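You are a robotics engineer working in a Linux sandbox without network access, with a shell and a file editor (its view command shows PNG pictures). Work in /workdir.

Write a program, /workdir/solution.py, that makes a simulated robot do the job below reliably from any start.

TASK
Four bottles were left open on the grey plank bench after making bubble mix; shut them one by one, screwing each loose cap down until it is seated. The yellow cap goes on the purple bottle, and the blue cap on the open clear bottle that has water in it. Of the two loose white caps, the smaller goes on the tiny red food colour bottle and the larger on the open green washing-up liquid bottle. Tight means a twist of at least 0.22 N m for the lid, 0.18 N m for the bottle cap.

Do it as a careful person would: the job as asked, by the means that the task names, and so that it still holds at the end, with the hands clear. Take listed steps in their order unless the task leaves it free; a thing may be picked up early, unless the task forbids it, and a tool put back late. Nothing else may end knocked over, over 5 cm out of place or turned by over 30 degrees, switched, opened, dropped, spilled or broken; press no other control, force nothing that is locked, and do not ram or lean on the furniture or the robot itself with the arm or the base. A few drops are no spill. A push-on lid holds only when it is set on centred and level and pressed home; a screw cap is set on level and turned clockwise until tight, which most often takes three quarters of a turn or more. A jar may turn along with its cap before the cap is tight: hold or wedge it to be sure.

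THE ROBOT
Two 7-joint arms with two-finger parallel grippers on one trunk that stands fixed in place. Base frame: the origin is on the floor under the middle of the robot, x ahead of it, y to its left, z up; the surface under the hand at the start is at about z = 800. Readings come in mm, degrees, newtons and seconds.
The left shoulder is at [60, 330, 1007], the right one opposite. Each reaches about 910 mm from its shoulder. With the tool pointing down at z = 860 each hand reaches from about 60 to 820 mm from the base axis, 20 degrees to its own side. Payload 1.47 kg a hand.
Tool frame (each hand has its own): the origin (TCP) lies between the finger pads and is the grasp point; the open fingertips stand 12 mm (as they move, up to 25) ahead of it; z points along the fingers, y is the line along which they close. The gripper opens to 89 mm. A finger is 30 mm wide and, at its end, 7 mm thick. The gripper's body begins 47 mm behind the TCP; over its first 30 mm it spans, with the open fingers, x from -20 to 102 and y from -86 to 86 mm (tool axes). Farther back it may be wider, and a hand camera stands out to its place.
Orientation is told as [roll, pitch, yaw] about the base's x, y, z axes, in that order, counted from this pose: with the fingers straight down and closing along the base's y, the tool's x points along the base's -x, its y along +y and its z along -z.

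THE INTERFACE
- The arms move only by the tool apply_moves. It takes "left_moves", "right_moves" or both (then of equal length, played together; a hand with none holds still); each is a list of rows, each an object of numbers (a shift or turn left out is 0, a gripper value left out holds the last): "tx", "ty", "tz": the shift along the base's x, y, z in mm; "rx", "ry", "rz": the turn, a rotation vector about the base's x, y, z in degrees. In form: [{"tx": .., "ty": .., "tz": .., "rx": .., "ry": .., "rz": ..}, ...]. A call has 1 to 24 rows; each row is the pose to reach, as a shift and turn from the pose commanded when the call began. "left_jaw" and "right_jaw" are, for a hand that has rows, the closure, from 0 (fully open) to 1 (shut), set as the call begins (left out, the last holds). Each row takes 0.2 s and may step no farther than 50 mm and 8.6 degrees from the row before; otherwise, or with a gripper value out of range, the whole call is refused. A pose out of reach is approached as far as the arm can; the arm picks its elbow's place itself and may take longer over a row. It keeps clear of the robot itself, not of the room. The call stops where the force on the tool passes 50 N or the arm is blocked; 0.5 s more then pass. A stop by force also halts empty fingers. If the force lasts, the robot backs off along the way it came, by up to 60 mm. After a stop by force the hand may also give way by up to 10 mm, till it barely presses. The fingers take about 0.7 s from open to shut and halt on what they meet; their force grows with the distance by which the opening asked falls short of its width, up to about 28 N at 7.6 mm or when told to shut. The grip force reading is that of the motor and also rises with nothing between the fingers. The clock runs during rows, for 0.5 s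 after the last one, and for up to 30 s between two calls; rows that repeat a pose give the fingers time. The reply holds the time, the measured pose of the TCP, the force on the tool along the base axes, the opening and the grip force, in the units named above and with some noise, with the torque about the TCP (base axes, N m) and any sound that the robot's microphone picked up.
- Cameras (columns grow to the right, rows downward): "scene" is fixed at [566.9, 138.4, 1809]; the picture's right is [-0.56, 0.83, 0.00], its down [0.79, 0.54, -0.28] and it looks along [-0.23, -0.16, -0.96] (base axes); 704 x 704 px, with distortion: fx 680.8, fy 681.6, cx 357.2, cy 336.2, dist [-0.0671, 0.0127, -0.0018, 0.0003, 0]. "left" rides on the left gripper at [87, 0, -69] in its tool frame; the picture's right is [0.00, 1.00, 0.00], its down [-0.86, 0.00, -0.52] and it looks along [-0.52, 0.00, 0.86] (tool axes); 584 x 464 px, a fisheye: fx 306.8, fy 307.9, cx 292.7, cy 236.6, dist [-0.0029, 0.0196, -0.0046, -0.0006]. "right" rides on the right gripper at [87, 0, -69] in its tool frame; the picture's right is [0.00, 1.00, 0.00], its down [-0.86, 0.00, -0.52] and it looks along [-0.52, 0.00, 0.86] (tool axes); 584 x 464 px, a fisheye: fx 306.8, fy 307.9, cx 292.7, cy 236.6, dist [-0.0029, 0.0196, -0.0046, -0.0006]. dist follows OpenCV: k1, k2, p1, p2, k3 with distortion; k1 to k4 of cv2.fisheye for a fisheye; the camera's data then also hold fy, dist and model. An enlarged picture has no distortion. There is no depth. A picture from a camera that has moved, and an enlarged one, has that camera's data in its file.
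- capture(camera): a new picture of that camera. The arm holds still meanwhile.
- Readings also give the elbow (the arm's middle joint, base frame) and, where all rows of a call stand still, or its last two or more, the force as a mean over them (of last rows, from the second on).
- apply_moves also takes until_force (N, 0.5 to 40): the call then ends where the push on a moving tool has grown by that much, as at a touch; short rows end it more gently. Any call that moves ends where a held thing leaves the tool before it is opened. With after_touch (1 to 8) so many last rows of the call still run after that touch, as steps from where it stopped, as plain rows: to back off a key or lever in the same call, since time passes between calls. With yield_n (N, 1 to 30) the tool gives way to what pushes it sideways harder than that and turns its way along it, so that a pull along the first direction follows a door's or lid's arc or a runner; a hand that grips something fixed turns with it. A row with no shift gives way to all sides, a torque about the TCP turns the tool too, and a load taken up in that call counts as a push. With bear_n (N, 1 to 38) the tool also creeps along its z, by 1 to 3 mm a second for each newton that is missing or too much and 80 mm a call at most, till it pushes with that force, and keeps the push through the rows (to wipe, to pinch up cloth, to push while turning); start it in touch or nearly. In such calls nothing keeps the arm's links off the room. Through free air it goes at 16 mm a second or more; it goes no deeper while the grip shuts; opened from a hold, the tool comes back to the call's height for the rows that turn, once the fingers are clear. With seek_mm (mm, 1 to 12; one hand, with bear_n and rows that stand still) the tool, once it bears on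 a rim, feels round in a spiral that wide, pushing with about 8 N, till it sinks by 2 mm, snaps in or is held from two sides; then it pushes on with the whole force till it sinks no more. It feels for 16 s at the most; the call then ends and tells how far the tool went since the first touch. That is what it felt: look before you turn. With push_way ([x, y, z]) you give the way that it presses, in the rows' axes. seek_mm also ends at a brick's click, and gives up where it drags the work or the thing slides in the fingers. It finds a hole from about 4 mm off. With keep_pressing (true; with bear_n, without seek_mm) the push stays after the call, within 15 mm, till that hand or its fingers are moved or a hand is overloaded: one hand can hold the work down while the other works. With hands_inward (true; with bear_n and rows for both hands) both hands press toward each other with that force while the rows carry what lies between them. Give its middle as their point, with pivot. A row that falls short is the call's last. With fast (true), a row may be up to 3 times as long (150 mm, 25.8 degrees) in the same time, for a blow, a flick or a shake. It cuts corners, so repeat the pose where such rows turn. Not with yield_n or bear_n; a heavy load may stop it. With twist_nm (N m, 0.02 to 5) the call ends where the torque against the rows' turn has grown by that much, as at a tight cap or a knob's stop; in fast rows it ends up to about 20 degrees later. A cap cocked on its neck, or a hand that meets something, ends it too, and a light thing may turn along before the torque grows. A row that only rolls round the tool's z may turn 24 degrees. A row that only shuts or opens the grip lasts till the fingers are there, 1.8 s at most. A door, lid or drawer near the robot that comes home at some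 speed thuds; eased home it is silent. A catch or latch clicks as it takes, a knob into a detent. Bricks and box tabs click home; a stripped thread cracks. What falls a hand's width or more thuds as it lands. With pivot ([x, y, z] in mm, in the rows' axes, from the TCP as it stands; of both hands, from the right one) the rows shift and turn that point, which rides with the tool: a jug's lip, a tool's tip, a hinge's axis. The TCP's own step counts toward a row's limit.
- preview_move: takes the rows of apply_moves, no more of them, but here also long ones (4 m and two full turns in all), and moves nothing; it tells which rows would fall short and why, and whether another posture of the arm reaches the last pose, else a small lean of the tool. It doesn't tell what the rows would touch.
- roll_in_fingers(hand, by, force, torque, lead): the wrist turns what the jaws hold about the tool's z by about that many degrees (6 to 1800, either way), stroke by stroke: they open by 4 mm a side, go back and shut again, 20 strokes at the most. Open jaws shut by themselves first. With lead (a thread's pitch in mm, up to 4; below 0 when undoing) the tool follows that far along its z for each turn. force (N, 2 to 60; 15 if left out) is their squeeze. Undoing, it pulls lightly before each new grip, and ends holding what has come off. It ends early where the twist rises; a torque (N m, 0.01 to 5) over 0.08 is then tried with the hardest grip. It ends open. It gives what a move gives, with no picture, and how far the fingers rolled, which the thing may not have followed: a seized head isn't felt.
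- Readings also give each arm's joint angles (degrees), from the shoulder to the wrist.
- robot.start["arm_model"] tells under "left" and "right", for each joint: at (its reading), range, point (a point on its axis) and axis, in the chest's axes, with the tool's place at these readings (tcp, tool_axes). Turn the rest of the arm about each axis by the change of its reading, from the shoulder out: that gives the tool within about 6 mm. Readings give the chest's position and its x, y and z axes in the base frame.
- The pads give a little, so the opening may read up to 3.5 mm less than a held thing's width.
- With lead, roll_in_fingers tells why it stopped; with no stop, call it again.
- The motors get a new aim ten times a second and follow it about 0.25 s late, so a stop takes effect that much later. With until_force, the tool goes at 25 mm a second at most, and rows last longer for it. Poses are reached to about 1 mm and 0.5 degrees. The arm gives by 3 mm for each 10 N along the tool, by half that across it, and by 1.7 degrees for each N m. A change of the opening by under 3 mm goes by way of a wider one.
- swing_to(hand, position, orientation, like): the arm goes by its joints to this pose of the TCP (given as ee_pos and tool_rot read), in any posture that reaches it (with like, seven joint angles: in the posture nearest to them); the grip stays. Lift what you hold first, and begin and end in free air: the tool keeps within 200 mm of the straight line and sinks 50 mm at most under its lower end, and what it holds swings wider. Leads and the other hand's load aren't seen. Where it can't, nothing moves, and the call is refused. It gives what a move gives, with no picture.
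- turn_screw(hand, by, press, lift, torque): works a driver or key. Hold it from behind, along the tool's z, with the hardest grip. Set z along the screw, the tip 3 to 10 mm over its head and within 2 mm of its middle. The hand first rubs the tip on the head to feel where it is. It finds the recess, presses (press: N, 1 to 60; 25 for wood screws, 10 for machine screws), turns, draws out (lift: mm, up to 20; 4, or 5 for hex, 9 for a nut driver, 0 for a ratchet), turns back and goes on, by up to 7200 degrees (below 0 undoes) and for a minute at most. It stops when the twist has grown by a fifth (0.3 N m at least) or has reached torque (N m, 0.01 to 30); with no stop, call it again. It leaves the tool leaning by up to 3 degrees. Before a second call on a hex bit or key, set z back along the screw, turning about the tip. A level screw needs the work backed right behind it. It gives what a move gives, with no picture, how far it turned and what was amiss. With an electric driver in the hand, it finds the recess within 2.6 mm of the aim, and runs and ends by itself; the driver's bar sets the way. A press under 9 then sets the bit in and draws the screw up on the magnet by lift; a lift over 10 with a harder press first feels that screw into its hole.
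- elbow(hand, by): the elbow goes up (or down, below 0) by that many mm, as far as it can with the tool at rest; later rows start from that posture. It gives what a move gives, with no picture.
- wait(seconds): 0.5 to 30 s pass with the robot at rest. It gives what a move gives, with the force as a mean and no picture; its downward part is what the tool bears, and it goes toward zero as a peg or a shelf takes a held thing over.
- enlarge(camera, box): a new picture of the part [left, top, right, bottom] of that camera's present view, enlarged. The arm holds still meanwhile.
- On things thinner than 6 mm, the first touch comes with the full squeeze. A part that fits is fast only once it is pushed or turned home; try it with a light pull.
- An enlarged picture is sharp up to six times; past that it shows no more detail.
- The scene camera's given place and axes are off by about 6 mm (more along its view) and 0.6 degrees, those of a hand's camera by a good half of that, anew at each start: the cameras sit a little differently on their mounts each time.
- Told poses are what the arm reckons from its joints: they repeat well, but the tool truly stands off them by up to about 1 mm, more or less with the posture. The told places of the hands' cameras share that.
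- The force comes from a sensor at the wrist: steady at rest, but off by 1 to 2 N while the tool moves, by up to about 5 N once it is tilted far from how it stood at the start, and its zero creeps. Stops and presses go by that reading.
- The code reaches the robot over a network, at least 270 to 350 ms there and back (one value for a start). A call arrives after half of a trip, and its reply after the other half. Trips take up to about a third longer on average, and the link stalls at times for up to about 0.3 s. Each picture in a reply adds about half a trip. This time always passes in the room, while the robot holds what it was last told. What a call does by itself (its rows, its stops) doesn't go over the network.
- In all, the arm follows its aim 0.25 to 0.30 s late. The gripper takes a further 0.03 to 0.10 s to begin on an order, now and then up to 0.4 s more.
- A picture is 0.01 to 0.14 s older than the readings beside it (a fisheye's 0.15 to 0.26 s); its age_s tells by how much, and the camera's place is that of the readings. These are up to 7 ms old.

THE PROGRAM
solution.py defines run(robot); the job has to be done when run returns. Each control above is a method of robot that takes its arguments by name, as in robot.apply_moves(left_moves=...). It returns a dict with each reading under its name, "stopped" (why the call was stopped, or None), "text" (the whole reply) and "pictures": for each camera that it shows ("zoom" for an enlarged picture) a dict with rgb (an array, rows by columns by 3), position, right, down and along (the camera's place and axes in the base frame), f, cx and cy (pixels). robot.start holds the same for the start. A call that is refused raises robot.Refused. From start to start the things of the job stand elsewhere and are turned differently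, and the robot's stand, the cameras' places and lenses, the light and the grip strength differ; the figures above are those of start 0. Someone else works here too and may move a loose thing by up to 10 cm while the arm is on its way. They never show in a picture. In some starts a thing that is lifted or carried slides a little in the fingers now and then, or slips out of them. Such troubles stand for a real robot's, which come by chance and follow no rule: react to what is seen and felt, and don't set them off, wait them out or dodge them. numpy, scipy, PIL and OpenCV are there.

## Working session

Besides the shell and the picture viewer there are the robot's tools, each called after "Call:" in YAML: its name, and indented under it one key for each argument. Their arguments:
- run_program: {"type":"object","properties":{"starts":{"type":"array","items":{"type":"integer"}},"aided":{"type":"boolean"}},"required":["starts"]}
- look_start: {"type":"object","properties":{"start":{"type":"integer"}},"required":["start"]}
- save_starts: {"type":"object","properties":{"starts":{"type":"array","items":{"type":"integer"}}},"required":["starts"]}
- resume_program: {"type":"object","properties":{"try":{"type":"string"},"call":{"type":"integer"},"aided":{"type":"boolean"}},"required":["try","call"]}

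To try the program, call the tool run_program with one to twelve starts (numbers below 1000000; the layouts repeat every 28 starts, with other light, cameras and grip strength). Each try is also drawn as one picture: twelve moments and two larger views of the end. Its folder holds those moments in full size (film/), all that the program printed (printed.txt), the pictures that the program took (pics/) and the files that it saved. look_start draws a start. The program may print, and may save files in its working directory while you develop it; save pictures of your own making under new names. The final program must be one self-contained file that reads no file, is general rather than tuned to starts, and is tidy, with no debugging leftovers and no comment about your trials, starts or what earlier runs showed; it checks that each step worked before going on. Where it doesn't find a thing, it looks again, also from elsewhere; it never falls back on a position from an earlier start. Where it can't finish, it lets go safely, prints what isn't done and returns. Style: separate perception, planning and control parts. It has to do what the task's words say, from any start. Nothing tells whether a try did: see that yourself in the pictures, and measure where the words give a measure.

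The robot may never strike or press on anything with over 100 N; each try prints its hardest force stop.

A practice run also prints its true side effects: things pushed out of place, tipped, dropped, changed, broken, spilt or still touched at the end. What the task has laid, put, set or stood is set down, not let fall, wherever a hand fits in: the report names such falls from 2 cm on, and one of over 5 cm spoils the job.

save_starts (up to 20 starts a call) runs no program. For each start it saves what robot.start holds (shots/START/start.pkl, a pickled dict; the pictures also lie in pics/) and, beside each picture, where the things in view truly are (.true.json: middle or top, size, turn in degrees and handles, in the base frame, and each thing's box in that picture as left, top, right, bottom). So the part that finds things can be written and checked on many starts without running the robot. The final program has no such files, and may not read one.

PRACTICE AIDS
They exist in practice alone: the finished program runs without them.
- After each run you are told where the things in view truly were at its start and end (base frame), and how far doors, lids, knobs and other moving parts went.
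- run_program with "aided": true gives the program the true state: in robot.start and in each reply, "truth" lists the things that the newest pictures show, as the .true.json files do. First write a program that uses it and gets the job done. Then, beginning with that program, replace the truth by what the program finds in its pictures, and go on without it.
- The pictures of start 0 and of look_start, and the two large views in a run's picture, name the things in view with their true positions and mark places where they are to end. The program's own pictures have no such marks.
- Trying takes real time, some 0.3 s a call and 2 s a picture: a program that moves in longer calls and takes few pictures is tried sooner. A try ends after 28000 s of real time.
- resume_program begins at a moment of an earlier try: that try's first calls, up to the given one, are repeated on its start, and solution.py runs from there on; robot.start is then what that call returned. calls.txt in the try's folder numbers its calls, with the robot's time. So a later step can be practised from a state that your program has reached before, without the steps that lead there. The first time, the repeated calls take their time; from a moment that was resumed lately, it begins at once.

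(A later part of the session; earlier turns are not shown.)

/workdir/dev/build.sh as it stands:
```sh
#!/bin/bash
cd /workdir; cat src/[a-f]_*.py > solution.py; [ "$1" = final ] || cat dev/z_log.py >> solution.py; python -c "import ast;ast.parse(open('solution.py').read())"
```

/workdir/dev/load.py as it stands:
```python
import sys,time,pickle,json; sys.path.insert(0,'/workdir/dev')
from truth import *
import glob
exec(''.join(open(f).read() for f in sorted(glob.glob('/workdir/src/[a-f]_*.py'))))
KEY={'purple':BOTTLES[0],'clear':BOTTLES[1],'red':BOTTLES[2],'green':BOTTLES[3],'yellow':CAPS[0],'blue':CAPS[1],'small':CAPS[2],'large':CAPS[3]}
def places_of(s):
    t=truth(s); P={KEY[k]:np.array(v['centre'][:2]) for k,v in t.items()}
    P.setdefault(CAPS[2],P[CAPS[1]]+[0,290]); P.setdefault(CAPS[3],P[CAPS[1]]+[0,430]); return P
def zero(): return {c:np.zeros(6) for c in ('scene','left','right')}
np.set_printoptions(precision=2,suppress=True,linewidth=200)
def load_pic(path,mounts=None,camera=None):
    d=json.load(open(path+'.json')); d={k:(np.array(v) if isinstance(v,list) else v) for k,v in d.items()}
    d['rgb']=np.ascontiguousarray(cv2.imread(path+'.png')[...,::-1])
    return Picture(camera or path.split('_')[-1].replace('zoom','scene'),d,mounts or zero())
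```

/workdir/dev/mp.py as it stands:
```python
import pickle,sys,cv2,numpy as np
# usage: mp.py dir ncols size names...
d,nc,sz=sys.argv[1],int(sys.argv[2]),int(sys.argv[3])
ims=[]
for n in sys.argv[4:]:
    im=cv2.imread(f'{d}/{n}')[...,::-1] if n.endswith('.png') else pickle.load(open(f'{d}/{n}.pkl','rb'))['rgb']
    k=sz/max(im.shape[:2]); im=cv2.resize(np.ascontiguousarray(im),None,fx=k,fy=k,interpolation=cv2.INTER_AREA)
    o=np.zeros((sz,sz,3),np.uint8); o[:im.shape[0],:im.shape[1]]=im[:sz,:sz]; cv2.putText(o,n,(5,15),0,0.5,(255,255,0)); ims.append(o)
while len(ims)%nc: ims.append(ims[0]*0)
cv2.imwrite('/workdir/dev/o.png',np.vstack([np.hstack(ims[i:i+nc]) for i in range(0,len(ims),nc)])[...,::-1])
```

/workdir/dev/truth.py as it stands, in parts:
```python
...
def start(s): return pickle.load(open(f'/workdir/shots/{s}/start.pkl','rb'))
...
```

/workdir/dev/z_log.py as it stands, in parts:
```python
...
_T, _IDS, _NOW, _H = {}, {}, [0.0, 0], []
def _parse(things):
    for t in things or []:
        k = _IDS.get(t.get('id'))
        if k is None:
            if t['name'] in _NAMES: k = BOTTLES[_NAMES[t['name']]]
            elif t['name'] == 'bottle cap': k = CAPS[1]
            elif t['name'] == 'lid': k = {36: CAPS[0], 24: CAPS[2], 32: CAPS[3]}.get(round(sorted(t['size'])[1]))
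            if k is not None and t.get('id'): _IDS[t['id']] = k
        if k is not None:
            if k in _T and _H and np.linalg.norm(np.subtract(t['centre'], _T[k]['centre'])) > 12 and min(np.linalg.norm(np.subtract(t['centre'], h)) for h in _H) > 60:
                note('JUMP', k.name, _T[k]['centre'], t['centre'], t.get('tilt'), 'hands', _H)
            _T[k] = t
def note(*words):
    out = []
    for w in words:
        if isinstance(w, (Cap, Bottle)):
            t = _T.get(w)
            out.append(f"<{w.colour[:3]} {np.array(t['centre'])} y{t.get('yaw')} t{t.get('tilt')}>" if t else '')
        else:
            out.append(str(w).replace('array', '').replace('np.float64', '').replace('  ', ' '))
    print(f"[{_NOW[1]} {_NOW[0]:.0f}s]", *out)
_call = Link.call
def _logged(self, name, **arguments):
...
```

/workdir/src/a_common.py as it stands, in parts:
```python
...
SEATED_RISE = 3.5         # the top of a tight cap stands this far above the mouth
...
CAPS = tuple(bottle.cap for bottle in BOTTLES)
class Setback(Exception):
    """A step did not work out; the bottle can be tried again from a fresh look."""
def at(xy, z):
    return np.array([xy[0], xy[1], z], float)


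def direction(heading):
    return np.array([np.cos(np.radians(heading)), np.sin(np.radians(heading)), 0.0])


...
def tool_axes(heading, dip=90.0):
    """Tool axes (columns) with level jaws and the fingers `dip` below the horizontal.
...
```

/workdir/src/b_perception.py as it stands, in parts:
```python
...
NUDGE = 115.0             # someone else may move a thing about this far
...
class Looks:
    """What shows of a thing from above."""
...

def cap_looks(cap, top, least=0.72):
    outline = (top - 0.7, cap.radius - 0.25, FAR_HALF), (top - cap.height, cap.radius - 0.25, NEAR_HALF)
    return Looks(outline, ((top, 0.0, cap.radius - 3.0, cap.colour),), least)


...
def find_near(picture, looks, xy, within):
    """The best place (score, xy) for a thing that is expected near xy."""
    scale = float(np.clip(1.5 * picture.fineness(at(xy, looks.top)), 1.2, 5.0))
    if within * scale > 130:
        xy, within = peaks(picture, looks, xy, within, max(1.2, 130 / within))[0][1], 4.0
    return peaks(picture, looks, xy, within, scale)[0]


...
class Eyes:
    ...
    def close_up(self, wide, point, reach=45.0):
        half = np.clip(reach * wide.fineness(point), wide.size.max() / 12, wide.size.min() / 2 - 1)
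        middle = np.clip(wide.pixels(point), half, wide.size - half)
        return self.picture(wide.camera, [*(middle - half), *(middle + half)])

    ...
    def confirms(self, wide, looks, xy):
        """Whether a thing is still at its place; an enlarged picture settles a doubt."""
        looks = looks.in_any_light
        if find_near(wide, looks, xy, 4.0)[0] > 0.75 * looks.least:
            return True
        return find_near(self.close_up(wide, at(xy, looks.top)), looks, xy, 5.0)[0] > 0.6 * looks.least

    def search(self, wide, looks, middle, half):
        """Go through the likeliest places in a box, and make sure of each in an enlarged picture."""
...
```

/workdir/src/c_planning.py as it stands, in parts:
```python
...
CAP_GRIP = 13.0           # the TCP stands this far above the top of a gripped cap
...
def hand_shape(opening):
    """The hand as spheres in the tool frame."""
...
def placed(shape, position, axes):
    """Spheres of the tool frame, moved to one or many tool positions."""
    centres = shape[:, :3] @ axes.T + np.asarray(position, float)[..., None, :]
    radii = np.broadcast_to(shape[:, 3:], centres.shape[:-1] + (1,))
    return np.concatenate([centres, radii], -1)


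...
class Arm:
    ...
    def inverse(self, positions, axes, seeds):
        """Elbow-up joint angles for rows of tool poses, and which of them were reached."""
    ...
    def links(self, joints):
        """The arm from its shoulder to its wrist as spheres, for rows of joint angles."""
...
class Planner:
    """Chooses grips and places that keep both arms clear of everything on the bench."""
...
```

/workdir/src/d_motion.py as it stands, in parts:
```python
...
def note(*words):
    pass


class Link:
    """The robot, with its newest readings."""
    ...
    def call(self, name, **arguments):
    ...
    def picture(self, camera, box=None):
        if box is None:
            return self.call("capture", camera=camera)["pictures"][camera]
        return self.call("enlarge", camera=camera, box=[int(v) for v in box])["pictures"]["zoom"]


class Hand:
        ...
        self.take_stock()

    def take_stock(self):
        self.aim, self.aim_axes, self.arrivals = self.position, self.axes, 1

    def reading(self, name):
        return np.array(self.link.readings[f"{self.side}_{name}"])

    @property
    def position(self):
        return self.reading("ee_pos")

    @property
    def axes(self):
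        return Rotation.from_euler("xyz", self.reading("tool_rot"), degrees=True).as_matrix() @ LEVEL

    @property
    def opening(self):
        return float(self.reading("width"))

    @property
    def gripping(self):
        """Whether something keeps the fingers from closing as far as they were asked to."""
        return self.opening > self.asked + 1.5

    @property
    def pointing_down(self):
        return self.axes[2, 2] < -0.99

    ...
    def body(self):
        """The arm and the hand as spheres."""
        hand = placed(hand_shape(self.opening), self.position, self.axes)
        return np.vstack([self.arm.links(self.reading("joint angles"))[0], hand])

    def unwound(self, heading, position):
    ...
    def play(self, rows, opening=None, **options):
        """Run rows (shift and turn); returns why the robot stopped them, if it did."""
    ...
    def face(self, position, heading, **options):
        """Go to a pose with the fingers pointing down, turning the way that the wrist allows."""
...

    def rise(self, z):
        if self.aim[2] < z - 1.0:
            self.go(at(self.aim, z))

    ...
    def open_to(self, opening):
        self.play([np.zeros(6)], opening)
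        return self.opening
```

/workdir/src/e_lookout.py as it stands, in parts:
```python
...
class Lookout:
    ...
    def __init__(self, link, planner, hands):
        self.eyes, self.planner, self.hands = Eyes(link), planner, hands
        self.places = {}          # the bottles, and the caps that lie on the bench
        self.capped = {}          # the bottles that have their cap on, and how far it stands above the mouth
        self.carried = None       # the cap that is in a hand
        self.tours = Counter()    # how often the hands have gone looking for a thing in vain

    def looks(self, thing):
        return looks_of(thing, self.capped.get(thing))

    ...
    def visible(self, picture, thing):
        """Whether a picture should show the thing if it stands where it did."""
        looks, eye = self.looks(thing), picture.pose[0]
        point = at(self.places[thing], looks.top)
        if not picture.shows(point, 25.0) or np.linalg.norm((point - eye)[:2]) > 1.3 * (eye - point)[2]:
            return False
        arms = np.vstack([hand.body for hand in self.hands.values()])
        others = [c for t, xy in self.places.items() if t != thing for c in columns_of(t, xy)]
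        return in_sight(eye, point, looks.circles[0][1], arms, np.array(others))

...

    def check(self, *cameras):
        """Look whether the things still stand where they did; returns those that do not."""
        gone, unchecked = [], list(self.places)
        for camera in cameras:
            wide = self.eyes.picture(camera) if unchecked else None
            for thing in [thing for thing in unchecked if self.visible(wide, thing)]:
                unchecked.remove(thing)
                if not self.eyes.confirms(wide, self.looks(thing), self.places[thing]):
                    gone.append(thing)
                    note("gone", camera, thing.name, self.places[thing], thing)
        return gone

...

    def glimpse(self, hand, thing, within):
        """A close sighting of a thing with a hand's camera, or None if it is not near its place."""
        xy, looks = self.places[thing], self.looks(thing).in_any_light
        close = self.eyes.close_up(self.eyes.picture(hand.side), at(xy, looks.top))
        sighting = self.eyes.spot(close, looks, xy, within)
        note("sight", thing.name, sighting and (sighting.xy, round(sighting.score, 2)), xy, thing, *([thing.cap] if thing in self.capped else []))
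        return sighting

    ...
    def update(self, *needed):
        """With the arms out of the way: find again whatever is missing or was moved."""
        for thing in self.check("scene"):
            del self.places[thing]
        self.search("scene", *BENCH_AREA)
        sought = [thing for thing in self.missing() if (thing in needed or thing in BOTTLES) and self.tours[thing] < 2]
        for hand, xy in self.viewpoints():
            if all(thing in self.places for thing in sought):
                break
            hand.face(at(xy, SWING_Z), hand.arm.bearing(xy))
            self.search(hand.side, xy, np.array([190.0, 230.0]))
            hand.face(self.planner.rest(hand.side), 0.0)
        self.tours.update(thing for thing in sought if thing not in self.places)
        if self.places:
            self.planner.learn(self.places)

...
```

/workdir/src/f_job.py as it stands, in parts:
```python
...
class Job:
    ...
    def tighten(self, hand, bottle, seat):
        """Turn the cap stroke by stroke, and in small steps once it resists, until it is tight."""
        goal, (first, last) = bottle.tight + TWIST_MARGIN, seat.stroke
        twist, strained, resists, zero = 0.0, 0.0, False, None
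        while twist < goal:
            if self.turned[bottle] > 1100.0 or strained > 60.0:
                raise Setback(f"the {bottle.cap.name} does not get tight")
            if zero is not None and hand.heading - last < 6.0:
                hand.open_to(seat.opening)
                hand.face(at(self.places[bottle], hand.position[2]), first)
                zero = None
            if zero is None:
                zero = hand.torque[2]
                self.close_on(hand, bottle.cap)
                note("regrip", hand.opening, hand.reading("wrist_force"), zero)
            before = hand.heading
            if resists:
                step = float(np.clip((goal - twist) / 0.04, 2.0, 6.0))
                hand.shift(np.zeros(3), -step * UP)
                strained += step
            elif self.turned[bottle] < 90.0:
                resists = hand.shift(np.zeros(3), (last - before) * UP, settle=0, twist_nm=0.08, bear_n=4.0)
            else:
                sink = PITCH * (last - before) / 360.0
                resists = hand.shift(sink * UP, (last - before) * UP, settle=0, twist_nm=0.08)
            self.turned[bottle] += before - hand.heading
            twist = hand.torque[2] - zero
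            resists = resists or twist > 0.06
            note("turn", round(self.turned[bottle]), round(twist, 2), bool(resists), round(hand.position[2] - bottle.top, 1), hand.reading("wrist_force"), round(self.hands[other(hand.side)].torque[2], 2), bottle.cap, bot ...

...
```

```bash
cd /workdir; for d in runs/021_start{1,6,0,18}; do echo "== $d"; grep "Setback\|HEARD\|STOPPED\|PLAN\| off \|contact\|held\|gone" $d/printed.txt | sed 's/<.*//' | cut -c1-130 | awk 'NR<=62'; done
```

```text
== runs/021_start1
[27 41s] PLAN set purple bottle right 52 9 [ 99.5 -70.5]
[47 64s] held 0.81 [ 0.1 -0.6 20.7] [439.6 -90.6 828.7] 35.5 
[57 72s] held 0.85 [ 0.1 -0.6 19.7] [ 586.8 -242.3 1014.9] 35.2 
[59 78s] contact [ 0.2 0.1 -9.4] [ 0.2 -0.1] [0.6 0. 0.5] 
[61 78s] held 0.74 [ 0.1 -0.6 19.5] [ 588.1 -241.6 951.3] 35.2 
[68 87s] PLAN screw purple bottle left -30.0 [ 588.1 -241. ] [ 99.6 -70.4]
Setback: the left camera does not show the purple bottle where it was.
[79 102s] PLAN screw purple bottle left 12.0 [ 589.5 -241.7] [ 99.5 -70.5]
Setback: the left camera does not show the purple bottle where it was.
[90 118s] PLAN screw purple bottle left -30.0 [ 589.5 -241.7] [ 99.5 -70.5]
Setback: the left camera does not show the purple bottle where it was.
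[101 134s] PLAN room green bottle left 12.0 [ 577.  -10.4 445.9 -115. ]
[120 170s] PLAN room clear bottle left -6.0 [672.2 -26.6 597.7 -18.7]
[139 202s] PLAN set clear bottle right 35 30 [120.1 -49.9]
[158 224s] held 0.88 [ 0.3 -0.1 20. ] [ 439.4 -230.5 827. ] 30.0 
[168 232s] held 0.86 [ 0.3 -0.1 18.5] [ 598.  -20.2 1066.2] 30.0 
[170 237s] contact [-0.1 -0.1 -9.3] [-0.1 0.1] [ 0.5 -0.5 0.8] 
[172 237s] held 0.79 [ 0.3 -0.1 18.2] [ 598.1 -20.2 1000.2] 30.0 
[179 248s] PLAN screw clear bottle left -90.0 [598.4 -20. ] [119.9 -50.1]
[198 284s] off [ 0.6 -0.9 3.1] 0.1
[199 286s] off [ 0.6 -0.9 3.3] 0.1
[222 324s] PLAN set red bottle left -105 -27 [ 63.2 -106.8]
[242 345s] held 0.82 [ 0.7 0.7 20.9] [438.6 60.5 828.9] 23.5 
[252 353s] held 0.62 [ 0.7 0.7 19.6] [485.7 114.9 955. ] 23.2 
[254 359s] contact [ 0.1 -0.3 -8.4] [0.3 0.2] [ 0.1 -0.2 1.2] 
[256 359s] held 0.75 [ 0.7 0.7 19.9] [486.5 115.3 892.3] 23.2 
[263 368s] PLAN screw red bottle right 30.0 [486.7 114.5] [ 73.2 -16.8]
[303 435s] PLAN set green bottle left -19 -49 [ 40.9 -129.1]
[321 456s] held 0.89 [ 0.2 -0.1 21.5] [439.1 199.5 829.5] 31.2 
[331 465s] held 0.77 [ 0.2 -0.1 22. ] [ 447.1 -114.9 1045.3] 31.2 
[333 470s] contact [-0.5 -0.1 -9.9] [-0.2 0.4] [ 0.2 -0.6 0.8] 
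[335 470s] held 0.65 [ 0.2 -0.1 21.8] [ 446.2 -115.1 983.1] 31.2 
[342 480s] PLAN screw green bottle left -30.0 [ 446.3 -115.2] [119.1 -50.9]
[380 546s] PLAN screw purple bottle left 0.0 [ 589.5 -241.7] [ 99.5 -70.5]
Setback: the left camera does not show the purple bottle where it was.
[390 562s] PLAN screw purple bottle right 54.0 [ 589.5 -241.8 438.7 -194.1] [ 35.8 -134.2]
Setback: the right camera does not show the purple bottle where it was.
[400 576s] PLAN screw purple bottle left 6.0 [ 589.4 -241.8] [ 99.4 -70.6]
Setback: the left camera does not show the purple bottle where it was.
[410 593s] PLAN screw purple bottle right 72.0 [ 589.4 -241.8 423. -187.7] [ 35. -135.]
[457 679s] PLAN back clear bottle left -78.0 [597.8 -17.9 676.4 -26.8]
[476 710s] PLAN back green bottle left 12.0 [ 446.8 -115.8 577.9 -11.2]
== runs/021_start6
[26 43s] PLAN set purple bottle right 32 6 [ 95.9 -74.1]
[47 67s] held 0.85 [-0.4 0.2 20.6] [440.1 -91.1 828.6] 35.1 
[57 76s] held 0.68 [-0.4 0.2 20.6] [ 672.7 -267.4 1014.4] 35.1 
[59 82s] contact [ 0.9 0.1 -5.5] [ 0.9 -0. ] [-0.4 0.  0.8] 
[61 82s] held 0.82 [-0.4 0.2 15.3] [ 674.6 -266.  956.1] 35.1 
[64 87s] contact [-1. -0.5 -9.7] [-1.  0.3] [ 0. -0.3 0.2] 
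[66 87s] held 0.81 [-0.4 0.2 15.8] [ 672.7 -266.6 946.6] 35.1 
[73 97s] PLAN screw purple bottle left -24.0 [ 672.3 -266.9] [ 95.9 -74.1]
[94 133s] off [-0.8 2.4 2.6] 0.5
[95 134s] off [-0.8 2.4 2.5] 0.5
[114 166s] PLAN set clear bottle right 15 25 [114.5 -55.5]
[132 188s] held 0.77 [-0.6 0.7 20.3] [ 440.8 -230.7 827.3] 29.9 
[142 197s] held 0.77 [-0.6 0.7 20.5] [ 634.9 -68.3 1066.2] 29.9 
[144 202s] contact [ 0.1 0.3 -0.2] [ 0.2 -0.3] [-0.1 -0.3 0.9] 
[147 206s] contact [ 0.1 -1.1 -9.2] [-0.4 1.1] [-0.7 -0.1 0.4] 
[149 206s] held 0.68 [-0.6 0.7 20.3] [ 635.4 -69. 1002.4] 29.9 
[156 216s] PLAN screw clear bottle left -48.0 [635.1 -69.8] [114.4 -55.6]
[198 294s] PLAN room red bottle right 18.0 [742.4 222.6 663.4 223.2]
[217 323s] PLAN set red bottle left -35 -10 [ 80. -90.]
[236 346s] held 0.81 [ 0.3 -0.3 20.8] [440.6 61.4 828.8] 23.1 
[246 356s] held 0.77 [ 0.3 -0.3 21. ] [665. 223.8 955.6] 23.1 
[248 361s] contact [ 0.2 -0.9 -0.7] [0.3 0.8] [-0.1 0.1 0.7] 
[251 365s] contact [-0.1 1.2 -0.7] [-0.3 -1.2] [0.1 0.2 0.6] 
[254 370s] contact [ 0.1  0.6 -10.3] [ 0. -0.6] [-0.1 0.  0.6] 
[256 370s] held 0.8 [ 0.3 -0.3 20.5] [664.9 224.4 891.7] 23.1 
[263 379s] PLAN screw red bottle right 60.0 [665.3 224.6] [110.1 10.1]
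[305 448s] PLAN room green bottle left -60.0 [729.7 -8.2 558.9 37.6]
[324 479s] PLAN set green bottle left -19 -30 [ 59.6 -110.4]
Setback: the left camera does not show the large white cap where it was.
[343 502s] PLAN set green bottle left 11 -30 [ 59.5 -110.5]
Setback: the left camera does not show the large white cap where it was.
[362 526s] PLAN set green bottle left -49 -30 [ 59.6 -110.4]
Setback: the left camera does not show the large white cap where it was.
[382 551s] PLAN set green bottle left -79 -30 [ 59.6 -110.4]
Setback: the left camera does not show the large white cap where it was.
[401 575s] PLAN set green bottle left 41 -30 [ 59.6 -110.4]
Setback: the left camera does not show the large white cap where it was.
[422 604s] PLAN set green bottle left 71 -30 [ 59.5 -110.5]
Setback: the left camera does not show the large white cap where it was.
[442 631s] PLAN set green bottle left -109 -30 [ 59.5 -110.5]
Setback: the left camera does not show the large white cap where it was.
== runs/021_start0
[26 41s] PLAN set purple bottle right 26 4 [ 94.2 -75.8]
[46 63s] held 0.85 [-0.1 -0.8 21. ] [389.5 -89.3 829. ] 35.7 
[55 71s] held 0.84 [-0.1 -0.8 21. ] [ 486.1 -300.6 1015.1] 35.7 
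[57 77s] contact [-0. -0.3 -9.4] [-0.  0.2] [ 0.7 -0.2 0.2] 
[59 77s] held 0.82 [-0.1 -0.8 21.5] [ 487.3 -300.6 952.6] 35.7 
[66 85s] PLAN room clear bottle left -24.0 [ 495.3 -137.3 571.5 -89.1]
[84 118s] PLAN screw purple bottle left -72.0 [ 487.2 -299.9] [ 94. -76.]
[123 184s] PLAN set clear bottle right 17 25 [115.2 -54.8]
[142 206s] held 0.85 [ 0.1 -0.9 19.9] [ 389.7 -229.4 826.9] 30.0 
[152 214s] held 0.74 [ 0.1 -0.9 20.6] [ 572.4 -90.6 1066.4] 30.0 
[154 220s] contact [ 0.6 0. -9.9] [0.6 0.2] [0.4 0.5 0.6] 
[156 220s] held 0.81 [ 0.1 -0.9 20.4] [ 573.7 -91.4 1001.8] 30.0 
[163 230s] PLAN screw clear bottle left -24.0 [573.4 -90.7] [115. -55.]
[182 267s] off [ 0.7 -1.6 2.6] 0.4
[183 269s] off [ 0.7 -1.5 2.6] 0.4
[210 315s] PLAN set red bottle left -109 -19 [ 70.8 -99.2]
[230 339s] held 0.86 [ 0.1 0.6 20.8] [390.1 60. 828.8] 23.2 
[236 345s] gone left large white cap [390.2 199.1] 
Setback: the large white cap is no longer at [390. 199.].
[247 366s] PLAN set red bottle left -109 11 [ 71. -99.]
[266 390s] held 0.8 [ 0.5 0.2 21.2] [389.7 60.2 829.2] 23.2 
[276 400s] held 0.68 [ 0.5 0.2 21.2] [626.9 134.5 955.5] 23.2 
[278 405s] contact [ 0.6 -0.1 -9.6] [0.6 0.2] [ 0.8 -0.1 0.4] 
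[280 405s] held 0.66 [ 0.5 0.2 19.9] [626.8 134.2 892.6] 23.2 
[287 415s] PLAN room green bottle right 72.0 [488.  97.6 510.6 248. ]
[305 448s] PLAN screw red bottle right 24.0 [627.4 134.1] [ 71. -19.]
[324 479s] off [ 0.9 -0.2 3. ] 0.4
[353 525s] PLAN set green bottle left -22 -10 [ 79.7 -90.3]
[372 547s] held 0.75 [-0.4 0.1 20.5] [390. 199.7 828.5] 31.5 
[382 554s] held 0.7 [-0.4 0.1 21. ] [ 511.  250.3 1045.3] 31.5 
[384 560s] contact [ 0.1 -0.9 -10. ] [0.2 0.9] [-0.1 -0.6 -0.4] 
[386 560s] held 0.74 [-0.4 0.1 20.7] [511.2 249.5 982. ] 31.5 
[393 569s] PLAN screw green bottle right 66.0 [510.8 249.5] [ 79.9 -90.1]
[431 633s] PLAN back green bottle right 72.0 [509.9 249.1 487.3 98.7]
[449 666s] PLAN back clear bottle left -24.0 [ 571.3 -89.5 495.1 -137.7]
== runs/021_start18
[26 40s] PLAN set purple bottle right 36 11 [101.1 -68.9]
[46 61s] held 0.87 [ 0.4 0.5 21.3] [390.1 -90.6 829.3] 35.3 
[56 71s] held 0.83 [ 0.4 0.5 17.1] [ 597.6 -223.9 1014.6] 35.3 
[58 77s] contact [ 0.5 0.4 -9.2] [ 0.6 -0.3] [-0.5 0.1 0.4] 
[60 77s] held 0.81 [ 0.4 0.5 18.1] [ 597.2 -223.5 948.9] 35.3 
[67 86s] PLAN screw purple bottle left 12.0 [ 597.6 -223.9] [101.2 -68.8]
Setback: the left camera does not show the purple bottle where it was.
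[77 101s] PLAN screw purple bottle right 66.0 [ 597.1 -223.6 427.1 -175.3] [ 36. -134.]
[125 184s] PLAN set clear bottle right 17 26 [115.5 -54.5]
[143 204s] held 0.88 [ 0.4 0.9 20.2] [ 390.7 -230.7 827.2] 30.1 
[153 211s] held 0.83 [ 0.4 0.9 17.9] [ 507.3 -116.9 1065.6] 30.1 
[155 217s] contact [ 0.4 0.1 -8.6] [0.4 0.1] [-0.4 0.1 0.3] 
[157 217s] held 0.82 [ 0.4 0.9 18.4] [ 507.1 -115.7 1000.4] 30.1 
[164 226s] PLAN screw clear bottle left -30.0 [ 507.8 -116.4] [115.5 -54.5]
[210 304s] PLAN set red bottle left -39 -28 [ 62.2 -107.8]
[230 326s] held 0.77 [ 0.9 -0.2 21.1] [390.  59.7 829.1] 23.2 
[240 334s] held 0.71 [ 0.9 -0.2 20.6] [521.7 86.7 954.8] 23.2 
[242 340s] contact [ 0.4 -0.2 -9.3] [0.5 0. ] [-0.2 0.1 0.7] 
[244 340s] held 0.81 [ 0.9 -0.2 21.1] [521.1 86.7 892.3] 23.2 
[251 349s] PLAN screw red bottle right 24.0 [521.9 86.5] [ 72.2 -17.8]
[293 416s] PLAN set green bottle right 58 27 [116.7 -53.3]
[296 421s] gone scene purple bottle [ 597.3 -223.8] 
Setback: the purple bottle is no longer at [ 597. -224.].
[301 426s] PLAN set green bottle right 58 57 [116.7 -53.3]
[304 431s] gone scene purple bottle [ 598. -223.2] 
Setback: the purple bottle is no longer at [ 598. -223.].
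[309 436s] PLAN set green bottle right 58 -3 [116.7 -53.3]
[312 442s] gone scene purple bottle [ 598. -223.2] 
Setback: the purple bottle is no longer at [ 598. -223.].
[317 447s] PLAN set green bottle right 58 87 [116.7 -53.3]
[320 452s] gone scene purple bottle [ 598. -223.2] 
Setback: the purple bottle is no longer at [ 598. -223.].
[325 457s] PLAN set green bottle right 58 -33 [116.7 -53.3]
[328 464s] gone scene purple bottle [ 598. -223.2] 
Setback: the purple bottle is no longer at [ 598. -223.].
[333 469s] PLAN set green bottle right 58 117 [116.7 -53.3]
[336 476s] gone scene purple bottle [ 598. -223.2] 
Setback: the purple bottle is no longer at [ 598. -223.].
```

```bash
cd /workdir && cat > dev/find.py <<'E'
import sys,glob,re
# list the pictures that belong to call numbers: find.py rundir call...
d=sys.argv[1]
calls=[l.split() for l in open(d+'/calls.txt') if l[0].isdigit()]
pc=[int(c[0]) for c in calls if c[3] in('capture','enlarge')]
ps=sorted(p.split('/')[-1] for p in glob.glob(d+'/pics/*.png') if not p.split('/')[-1].startswith('000'))
ps.sort(key=lambda p:int(p.split('_')[0]))
m=dict(zip(pc,ps))
print(*[d.split('/')[-1]+'/pics/'+m[int(n)] for n in sys.argv[2:] if int(n) in m])
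E
grep -n "sight purple\|sight large" runs/021_start1/printed.txt | sed -n 5,6p | cut -c1-100; grep "sight large" runs/021_start6/printed.txt | head -1| cut -c1-100;  grep "sight purple" runs/021_start18/printed.txt | sed -n 5,6p| cut -c1-100
A=$(python dev/find.py runs/021_start1 73 74); B=$(python dev/find.py runs/021_start6 337 338); C=$(python dev/find.py runs/021_start0 234 235 236); D=$(python dev/find.py runs/021_start18 295 296); echo $A $B $C $D; python dev/mp.py runs 4 400 $A $B $(echo $C | cut -d' ' -f2,3) $D
```

```text
24:[74 95s] sight purple bottle None [ 588.1 -241. ] <pur [ 589. -241.  866.] y66.0 t0> <yel [ 589. 
29:[85 111s] sight purple bottle None [ 589.5 -241.7] <pur [ 589. -241.  866.] y66.0 t0> <yel [ 589.
[338 495s] sight large white cap None [440.4 201.8] <whi [440. 200. 808.] y-90.0 t0>
[72 94s] sight purple bottle None [ 597.6 -223.9] <pur [ 597. -223.  866.] y175.0 t0> <yel [ 597. -2
[82 109s] sight purple bottle (([ 597.2, -223.6]), 0.81) [ 597.1 -223.6] <pur [ 597. -223.  866.] y1
021_start1/pics/085_left.png 021_start1/pics/086_zoom.png 021_start6/pics/370_left.png 021_start6/pics/371_zoom.png 021_start0/pics/260_scene.png 021_start0/pics/261_left.png 021_start0/pics/262_zoom.png 021_start18/pics/323_scene.png 021_start18/pics/324_zoom.png
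```

View /workdir/dev/o.png

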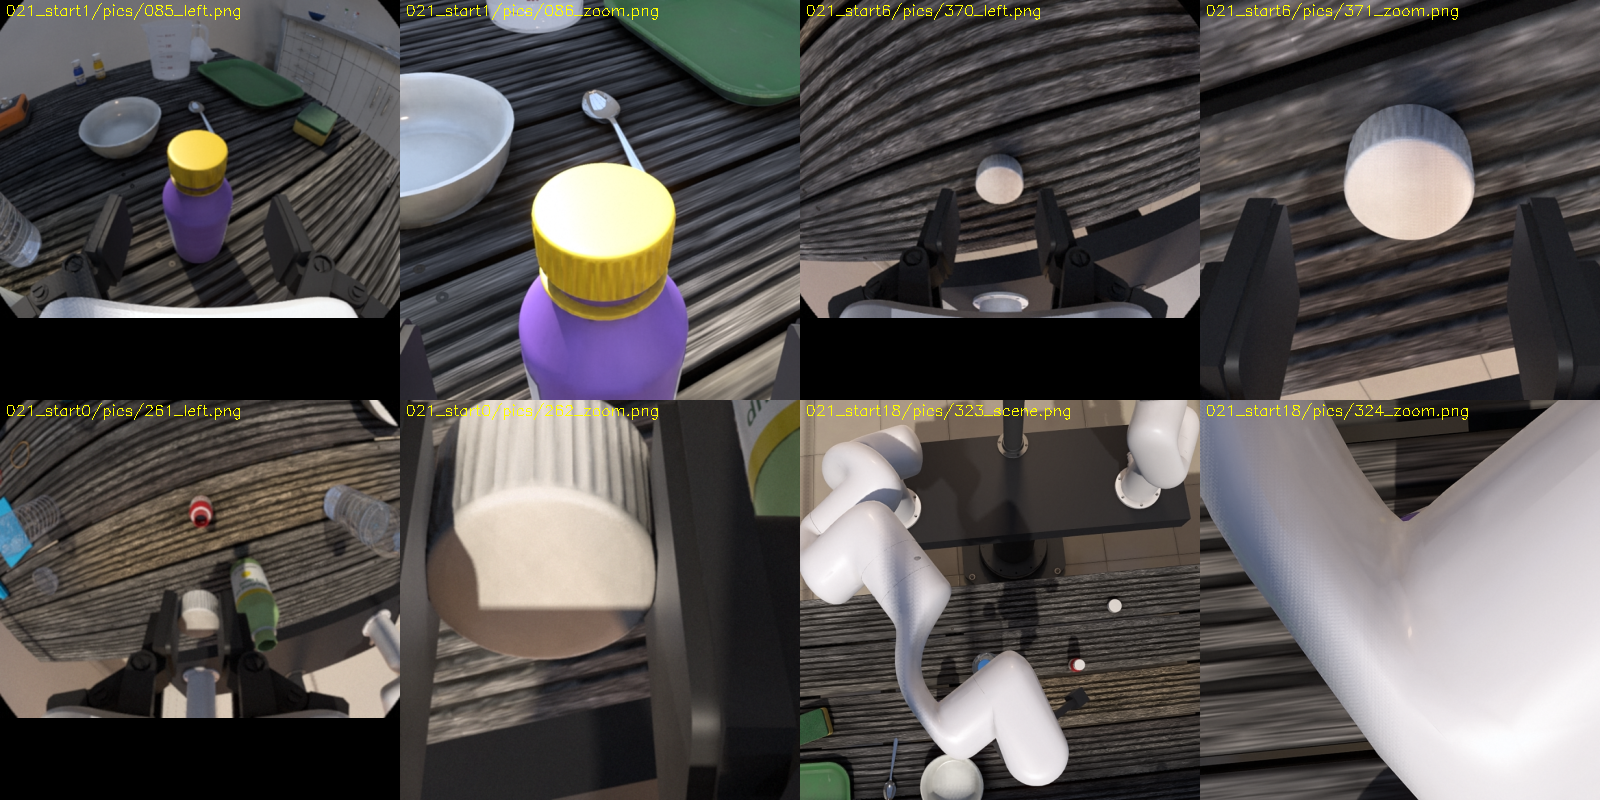

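```bash
cd /workdir && python - <<'E'
p='src/b_perception.py'; s=open(p).read()
a=s.index('    @property\n    def in_any_light'); b=s.index('def cap_looks')
s=s[:a]+'''    @property
    def in_any_light(self):
        """What is left to tell it by at a known place: a cap's flat top may glare or lie in a hand's shadow."""
        return Looks(self.circles, (), 0.5) if self.patches[0][1] == 0.0 else self


'''+s[b:]
s=s.replace('''        if find_near(wide, looks, xy, 4.0)[0] > 0.75 * looks.least:
            return True
        return find_near(self.close_up(wide, at(xy, looks.top)), looks, xy, 5.0)[0] > 0.6 * looks.least''','''        if find_near(wide, looks, xy, 4.0)[0] > looks.least:
            return True
        return find_near(self.close_up(wide, at(xy, looks.top)), looks, xy, 5.0)[0] > 0.75 * looks.least''')
open(p,'w').write(s)

p='src/d_motion.py'; s=open(p).read()
s=s.replace('''        """The arm and the hand as spheres."""
        hand = placed(hand_shape(self.opening), self.position, self.axes)
        return np.vstack([self.arm.links(self.reading("joint angles"))[0], hand])
''','''        """All that may hide something from a camera, as spheres: the arm with its bends, the hand, its load."""
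        shape = np.vstack([hand_shape(self.opening), [[0.0, 0.0, 21.0, 26.0]] * self.gripping or np.zeros((0, 4))])
        arm = self.arm.links(self.reading("joint angles"))[0] + [0.0, 0.0, 0.0, 55.0]
        return np.vstack([arm, placed(shape, self.position, self.axes)])
''')
s=s.replace('''        return self.opening > self.asked + 1.5
''','''        return bool(self.opening > self.asked + 1.5)
''')
s=s.replace('''        self.play([np.zeros(6)], opening)
''','''        self.play([np.zeros(6)], opening)
        if np.linalg.norm(self.position - self.aim) > 1.5 and not self.gripping:
            self.take_stock()
''')
s=s.replace('''    def rise(self, z):''','''    def tilt(self, pivot, axes):
        """Turn the tool to these axes about a point that stands still."""
        turn = Rotation.from_matrix(axes @ self.aim_axes.T).as_rotvec(degrees=True)
        count = int(np.linalg.norm(turn) / 8.0) + 1
        turns = np.minimum(np.arange(1, count + 2) / count, 1.0)[:, None] * turn
        lever = self.aim - pivot
        stopped = self.play(np.hstack([Rotation.from_rotvec(turns, degrees=True).apply(lever) - lever, turns]))
        if stopped:
            raise Setback(f"the {self.side} hand was stopped: {stopped}")

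    def rise(self, z):''')
open(p,'w').write(s)

p='src/e_lookout.py'; s=open(p).read()
a=s.index('    def check(self'); b=s.index('    def glimpse')
s=s[:a]+'''    def absent(self, *cameras):
        """The things that a camera should show at their places but does not, each with that picture."""
        unchecked = list(self.places)
        for camera in cameras:
            wide = self.eyes.picture(camera) if unchecked else None
            for thing in [thing for thing in unchecked if self.visible(wide, thing)]:
                unchecked.remove(thing)
                if not self.eyes.confirms(wide, self.looks(thing), self.places[thing]):
                    note("gone", camera, thing.name, self.places[thing], thing)
                    yield thing, wide

    def make_sure(self, *cameras):
        """Check that nothing was moved.  What was missed and then found at the same place is hard to see there."""
        for thing, wide in self.absent(*cameras):
            xy = self.places[thing]
            if any(missed == thing and np.linalg.norm(xy - place) < 6.0 for missed, place in self.alarms):
                sighting = self.eyes.search(wide, self.looks(thing), xy, np.full(2, NUDGE))
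                if not sighting or np.linalg.norm(sighting.xy - xy) < 8.0:
                    continue
            self.alarms.append((thing, self.places.pop(thing)))
            raise Setback(f"the {thing.name} is no longer seen at {np.round(xy)}")

'''+s[b:]
s=s.replace('''        for thing in self.check("scene"):
''','''        for thing, _ in self.absent("scene"):
''').replace('''        self.tours = Counter() ''','''        self.alarms = []          # the things that were missed on the way, and where
        self.tours = Counter() ''')
s=s.replace('''        arms = np.vstack([hand.body for hand in self.hands.values()])
''','''        arms = np.vstack([hand.body for hand in self.hands.values()])
        arms = arms[np.linalg.norm(arms[:, :3] - eye, axis=1) > arms[:, 3]]
''')
open(p,'w').write(s)

p='src/f_job.py'; s=open(p).read()
s=s.replace("hand.face(at(self.places[bottle], hand.position[2]), first)","hand.face(at(self.places[bottle], bottle.top + SEATED_RISE + 1.0 + CAP_GRIP), first)")
open(p,'w').write(s)

p='dev/z_log.py'; s=open(p).read()
s=s.replace('''    print(f"[{_NOW[1]} {_NOW[0]:.0f}s]", *out)''','''    with open('log.txt', 'a') as f: print(f"[{_NOW[1]} {_NOW[0]:.0f}s]", *out, file=f)''')
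s=s.replace("_call = Link.call","""import builtins as _b
def print(*a, **k):
    _b.print(*a, **k)
    if 'file' not in k: note(*a)
_call = Link.call""")
s=s.replace("> 60:\n                note('JUMP'","> 60 and not (k in CAPS and t['centre'][2] > 860 and not t.get('tilt', 0) > 5):\n                note('JUMP'")
open(p,'w').write(s)
E
cat > dev/t15.py <<'E'
exec(open('/workdir/dev/load.py').read())
pl=Planner(start(0)); arm=pl.arms['left']
for r in (380,430,480,530,580,630):
    xy=arm.shoulder[:2]+r*direction(-25)[:2]; row=[]
    for tw in range(-120,121,15):
        h=-25+tw; A=np.array([tool_axes(h,d) for d in np.linspace(115,25,10)]); pos=at(xy,812)-25*A[:,:,2]
        seed=arm.pointing_down(at(xy,840),h)
        if seed is None: row.append('   x'); continue
        q,ok=arm.inverse(pos,A,seed); L=arm.links(q)
        row.append('%4.0f'%q[:,5].min() if ok.all() and np.abs(np.diff(q,axis=0)).max()<30 and (L[...,2]-L[...,3]).min()>816 else '   -')
    print(r,*row)
print('   ',*['%4d'%t for t in range(-120,121,15)])
E
OMP_NUM_THREADS=1 python dev/t15.py
```

```text
380   33   37   39   37   33   25    -    -    -    -    -   25   33   37   39   37   33
430   33   39   41   39   33   25    -    -    -    -    -   25   33   39   41   39   33
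480   35   41   43   41   35   26    -    -    -    -    -   26   35   41   43   41   35
530   37   44   47   44   37   28    -    -    -    -    -   28   37   44   47   44   37
580    -   48   52   48   40   30    -    -    -    -    -   30   40   48   52   48    -
630    -    -   58   53   44    -    -    -    -    -    -    -   44   53   58    -    -
    -120 -105  -90  -75  -60  -45  -30  -15    0   15   30   45   60   75   90  105  120
```

```bash
cd /workdir && ls -la . src dev && wc -l src/*.py && cat dev/build.sh && cat dev/z_log.py
```

```text
.:
total 112
drwxr-xr-x  8 agent agent  4096 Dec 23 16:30 .
drwxr-xr-x 22 root  root   4096 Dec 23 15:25 ..
drwxr-xr-x  3 agent agent  4096 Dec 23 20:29 dev
drwxr-xr-x  2 agent agent  4096 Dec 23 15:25 pics
drwxr-xr-x 49 agent agent  4096 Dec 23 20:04 runs
drwxr-xr-x 62 agent agent  4096 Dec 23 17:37 shots
-rw-r--r--  1 agent agent 79119 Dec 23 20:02 solution.py
drwxr-xr-x  2 agent agent  4096 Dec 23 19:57 src
drwxr-xr-x  3 agent agent  4096 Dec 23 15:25 start0

dev:
total 64496
drwxr-xr-x 3 agent agent    4096 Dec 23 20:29 .
drwxr-xr-x 8 agent agent    4096 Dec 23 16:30 ..
-rwxr-xr-x 1 agent agent     173 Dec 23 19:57 build.sh
-rw-r--r-- 1 agent agent    3264 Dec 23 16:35 exp_hold.py
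-rw-r--r-- 1 agent agent    2552 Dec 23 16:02 explib.py
-rw-r--r-- 1 agent agent     484 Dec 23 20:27 find.py
-rw-r--r-- 1 agent agent    1313 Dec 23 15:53 geo.py
-rw-r--r-- 1 agent agent     925 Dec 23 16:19 kin.py
-rw-r--r-- 1 agent agent     956 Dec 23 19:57 load.py
-rw-r--r-- 1 agent agent 3631495 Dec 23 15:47 m_left_0.png
-rw-r--r-- 1 agent agent 3627262 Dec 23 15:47 m_left_18.png
-rw-r--r-- 1 agent agent 3547084 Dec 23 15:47 m_left_27.png
-rw-r--r-- 1 agent agent 3755488 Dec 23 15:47 m_left_9.png
-rw-r--r-- 1 agent agent 3728393 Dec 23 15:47 m_right_0.png
-rw-r--r-- 1 agent agent 3696610 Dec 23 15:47 m_right_18.png
-rw-r--r-- 1 agent agent 3759719 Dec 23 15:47 m_right_27.png
-rw-r--r-- 1 agent agent 3659513 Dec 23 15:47 m_right_9.png
-rw-r--r-- 1 agent agent 7921269 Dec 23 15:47 m_scene_0.png
-rw-r--r-- 1 agent agent 8010824 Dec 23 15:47 m_scene_18.png
-rw-r--r-- 1 agent agent 8472062 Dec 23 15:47 m_scene_27.png
-rw-r--r-- 1 agent agent 8071745 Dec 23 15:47 m_scene_9.png
-rw-r--r-- 1 agent agent    6455 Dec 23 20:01 mock.py
-rw-r--r-- 1 agent agent     423 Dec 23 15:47 mont.py
-rw-r--r-- 1 agent agent     667 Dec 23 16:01 mp.py
-rw-r--r-- 1 agent agent 1798287 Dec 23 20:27 o.png
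-rw-r--r-- 1 agent agent 2189181 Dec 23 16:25 o2.png
-rw-r--r-- 1 agent agent    2593 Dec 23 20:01 plan_test.py
drwxr-xr-x 2 agent agent    4096 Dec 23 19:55 src_old
-rw-r--r-- 1 agent agent     598 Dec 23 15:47 summ.py
-rw-r--r-- 1 agent agent     331 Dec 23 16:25 t1.py
-rw-r--r-- 1 agent agent     262 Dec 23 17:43 t10.py
-rw-r--r-- 1 agent agent    1062 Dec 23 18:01 t11.py
-rw-r--r-- 1 agent agent     738 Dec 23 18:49 t12.py
-rw-r--r-- 1 agent agent    1350 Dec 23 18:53 t13.py
-rw-r--r-- 1 agent agent    1513 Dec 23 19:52 t14.py
-rw-r--r-- 1 agent agent     674 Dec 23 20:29 t15.py
-rw-r--r-- 1 agent agent     444 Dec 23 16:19 t2.py
-rw-r--r-- 1 agent agent     450 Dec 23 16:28 t3.py
-rw-r--r-- 1 agent agent     387 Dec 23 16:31 t4.py
-rw-r--r-- 1 agent agent     769 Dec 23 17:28 t5.py
-rw-r--r-- 1 agent agent    2379 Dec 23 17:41 t6.py
-rw-r--r-- 1 agent agent    1216 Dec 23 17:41 t7.py
-rw-r--r-- 1 agent agent    1725 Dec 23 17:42 t8.py
-rw-r--r-- 1 agent agent     807 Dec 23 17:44 t9.py
-rw-r--r-- 1 agent agent     999 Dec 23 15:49 truth.py
-rw-r--r-- 1 agent agent    1406 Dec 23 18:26 x1.py
-rw-r--r-- 1 agent agent     877 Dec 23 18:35 x2.py
-rw-r--r-- 1 agent agent    1884 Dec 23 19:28 x3.py
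-rw-r--r-- 1 agent agent    1650 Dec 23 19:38 x4.py
-rw-r--r-- 1 agent agent    2153 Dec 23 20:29 z_log.py

src:
total 92
drwxr-xr-x 2 agent agent  4096 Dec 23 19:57 .
drwxr-xr-x 8 agent agent  4096 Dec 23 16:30 ..
-rw-r--r-- 1 agent agent  3579 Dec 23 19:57 a_common.py
-rw-r--r-- 1 agent agent 15514 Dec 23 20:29 b_perception.py
-rw-r--r-- 1 agent agent 27548 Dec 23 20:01 c_planning.py
-rw-r--r-- 1 agent agent  7741 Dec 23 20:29 d_motion.py
-rw-r--r-- 1 agent agent  8227 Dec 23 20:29 e_lookout.py
-rw-r--r-- 1 agent agent 16079 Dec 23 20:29 f_job.py
  105 src/a_common.py
  315 src/b_perception.py
  544 src/c_planning.py
  177 src/d_motion.py
  149 src/e_lookout.py
  328 src/f_job.py
 1618 total
#!/bin/bash
cd /workdir; cat src/[a-f]_*.py > solution.py; [ "$1" = final ] || cat dev/z_log.py >> solution.py; python -c "import ast;ast.parse(open('solution.py').read())"

# ---------------- development logging (not part of the final program) ----------------
np.set_printoptions(precision=1, suppress=True, linewidth=250)
_NAMES = {'food colour bottle': 2, 'washing-up liquid bottle': 3, 'empty plastic bottle': 1, 'bubble mix bottle': 0}
_T, _IDS, _NOW, _H = {}, {}, [0.0, 0], []
def _parse(things):
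    for t in things or []:
        k = _IDS.get(t.get('id'))
        if k is None:
            if t['name'] in _NAMES: k = BOTTLES[_NAMES[t['name']]]
            elif t['name'] == 'bottle cap': k = CAPS[1]
            elif t['name'] == 'lid': k = {36: CAPS[0], 24: CAPS[2], 32: CAPS[3]}.get(round(sorted(t['size'])[1]))
            if k is not None and t.get('id'): _IDS[t['id']] = k
        if k is not None:
            if k in _T and _H and np.linalg.norm(np.subtract(t['centre'], _T[k]['centre'])) > 12 and min(np.linalg.norm(np.subtract(t['centre'], h)) for h in _H) > 60 and not (k in CAPS and t['centre'][2] > 860 and not t.get('tilt', 0) > 5):
                note('JUMP', k.name, _T[k]['centre'], t['centre'], t.get('tilt'), 'hands', _H)
            _T[k] = t
def note(*words):
    out = []
    for w in words:
        if isinstance(w, (Cap, Bottle)):
            t = _T.get(w)
            out.append(f"<{w.colour[:3]} {np.array(t['centre'])} y{t.get('yaw')} t{t.get('tilt')}>" if t else '')
        else:
            out.append(str(w).replace('array', '').replace('np.float64', '').replace('  ', ' '))
    with open('log.txt', 'a') as f: print(f"[{_NOW[1]} {_NOW[0]:.0f}s]", *out, file=f)
import builtins as _b
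def print(*a, **k):
    _b.print(*a, **k)
    if 'file' not in k: note(*a)
_call = Link.call
def _logged(self, name, **arguments):
    reply = _call(self, name, **arguments)
    if 't' in reply: _H[:] = [reply['left_ee_pos'], reply['right_ee_pos']]
    _NOW[0] = reply.get('t', _NOW[0]); _NOW[1] += 1; _parse(reply.get('truth'))
    if reply.get('heard'): note('HEARD', reply['heard'])
    if reply.get('stopped') and not ((arguments.get('until_force') or arguments.get('twist_nm')) and 'left the' not in reply['stopped']): note('STOPPED', name, reply['stopped'])
    return reply
Link.call = _logged
```

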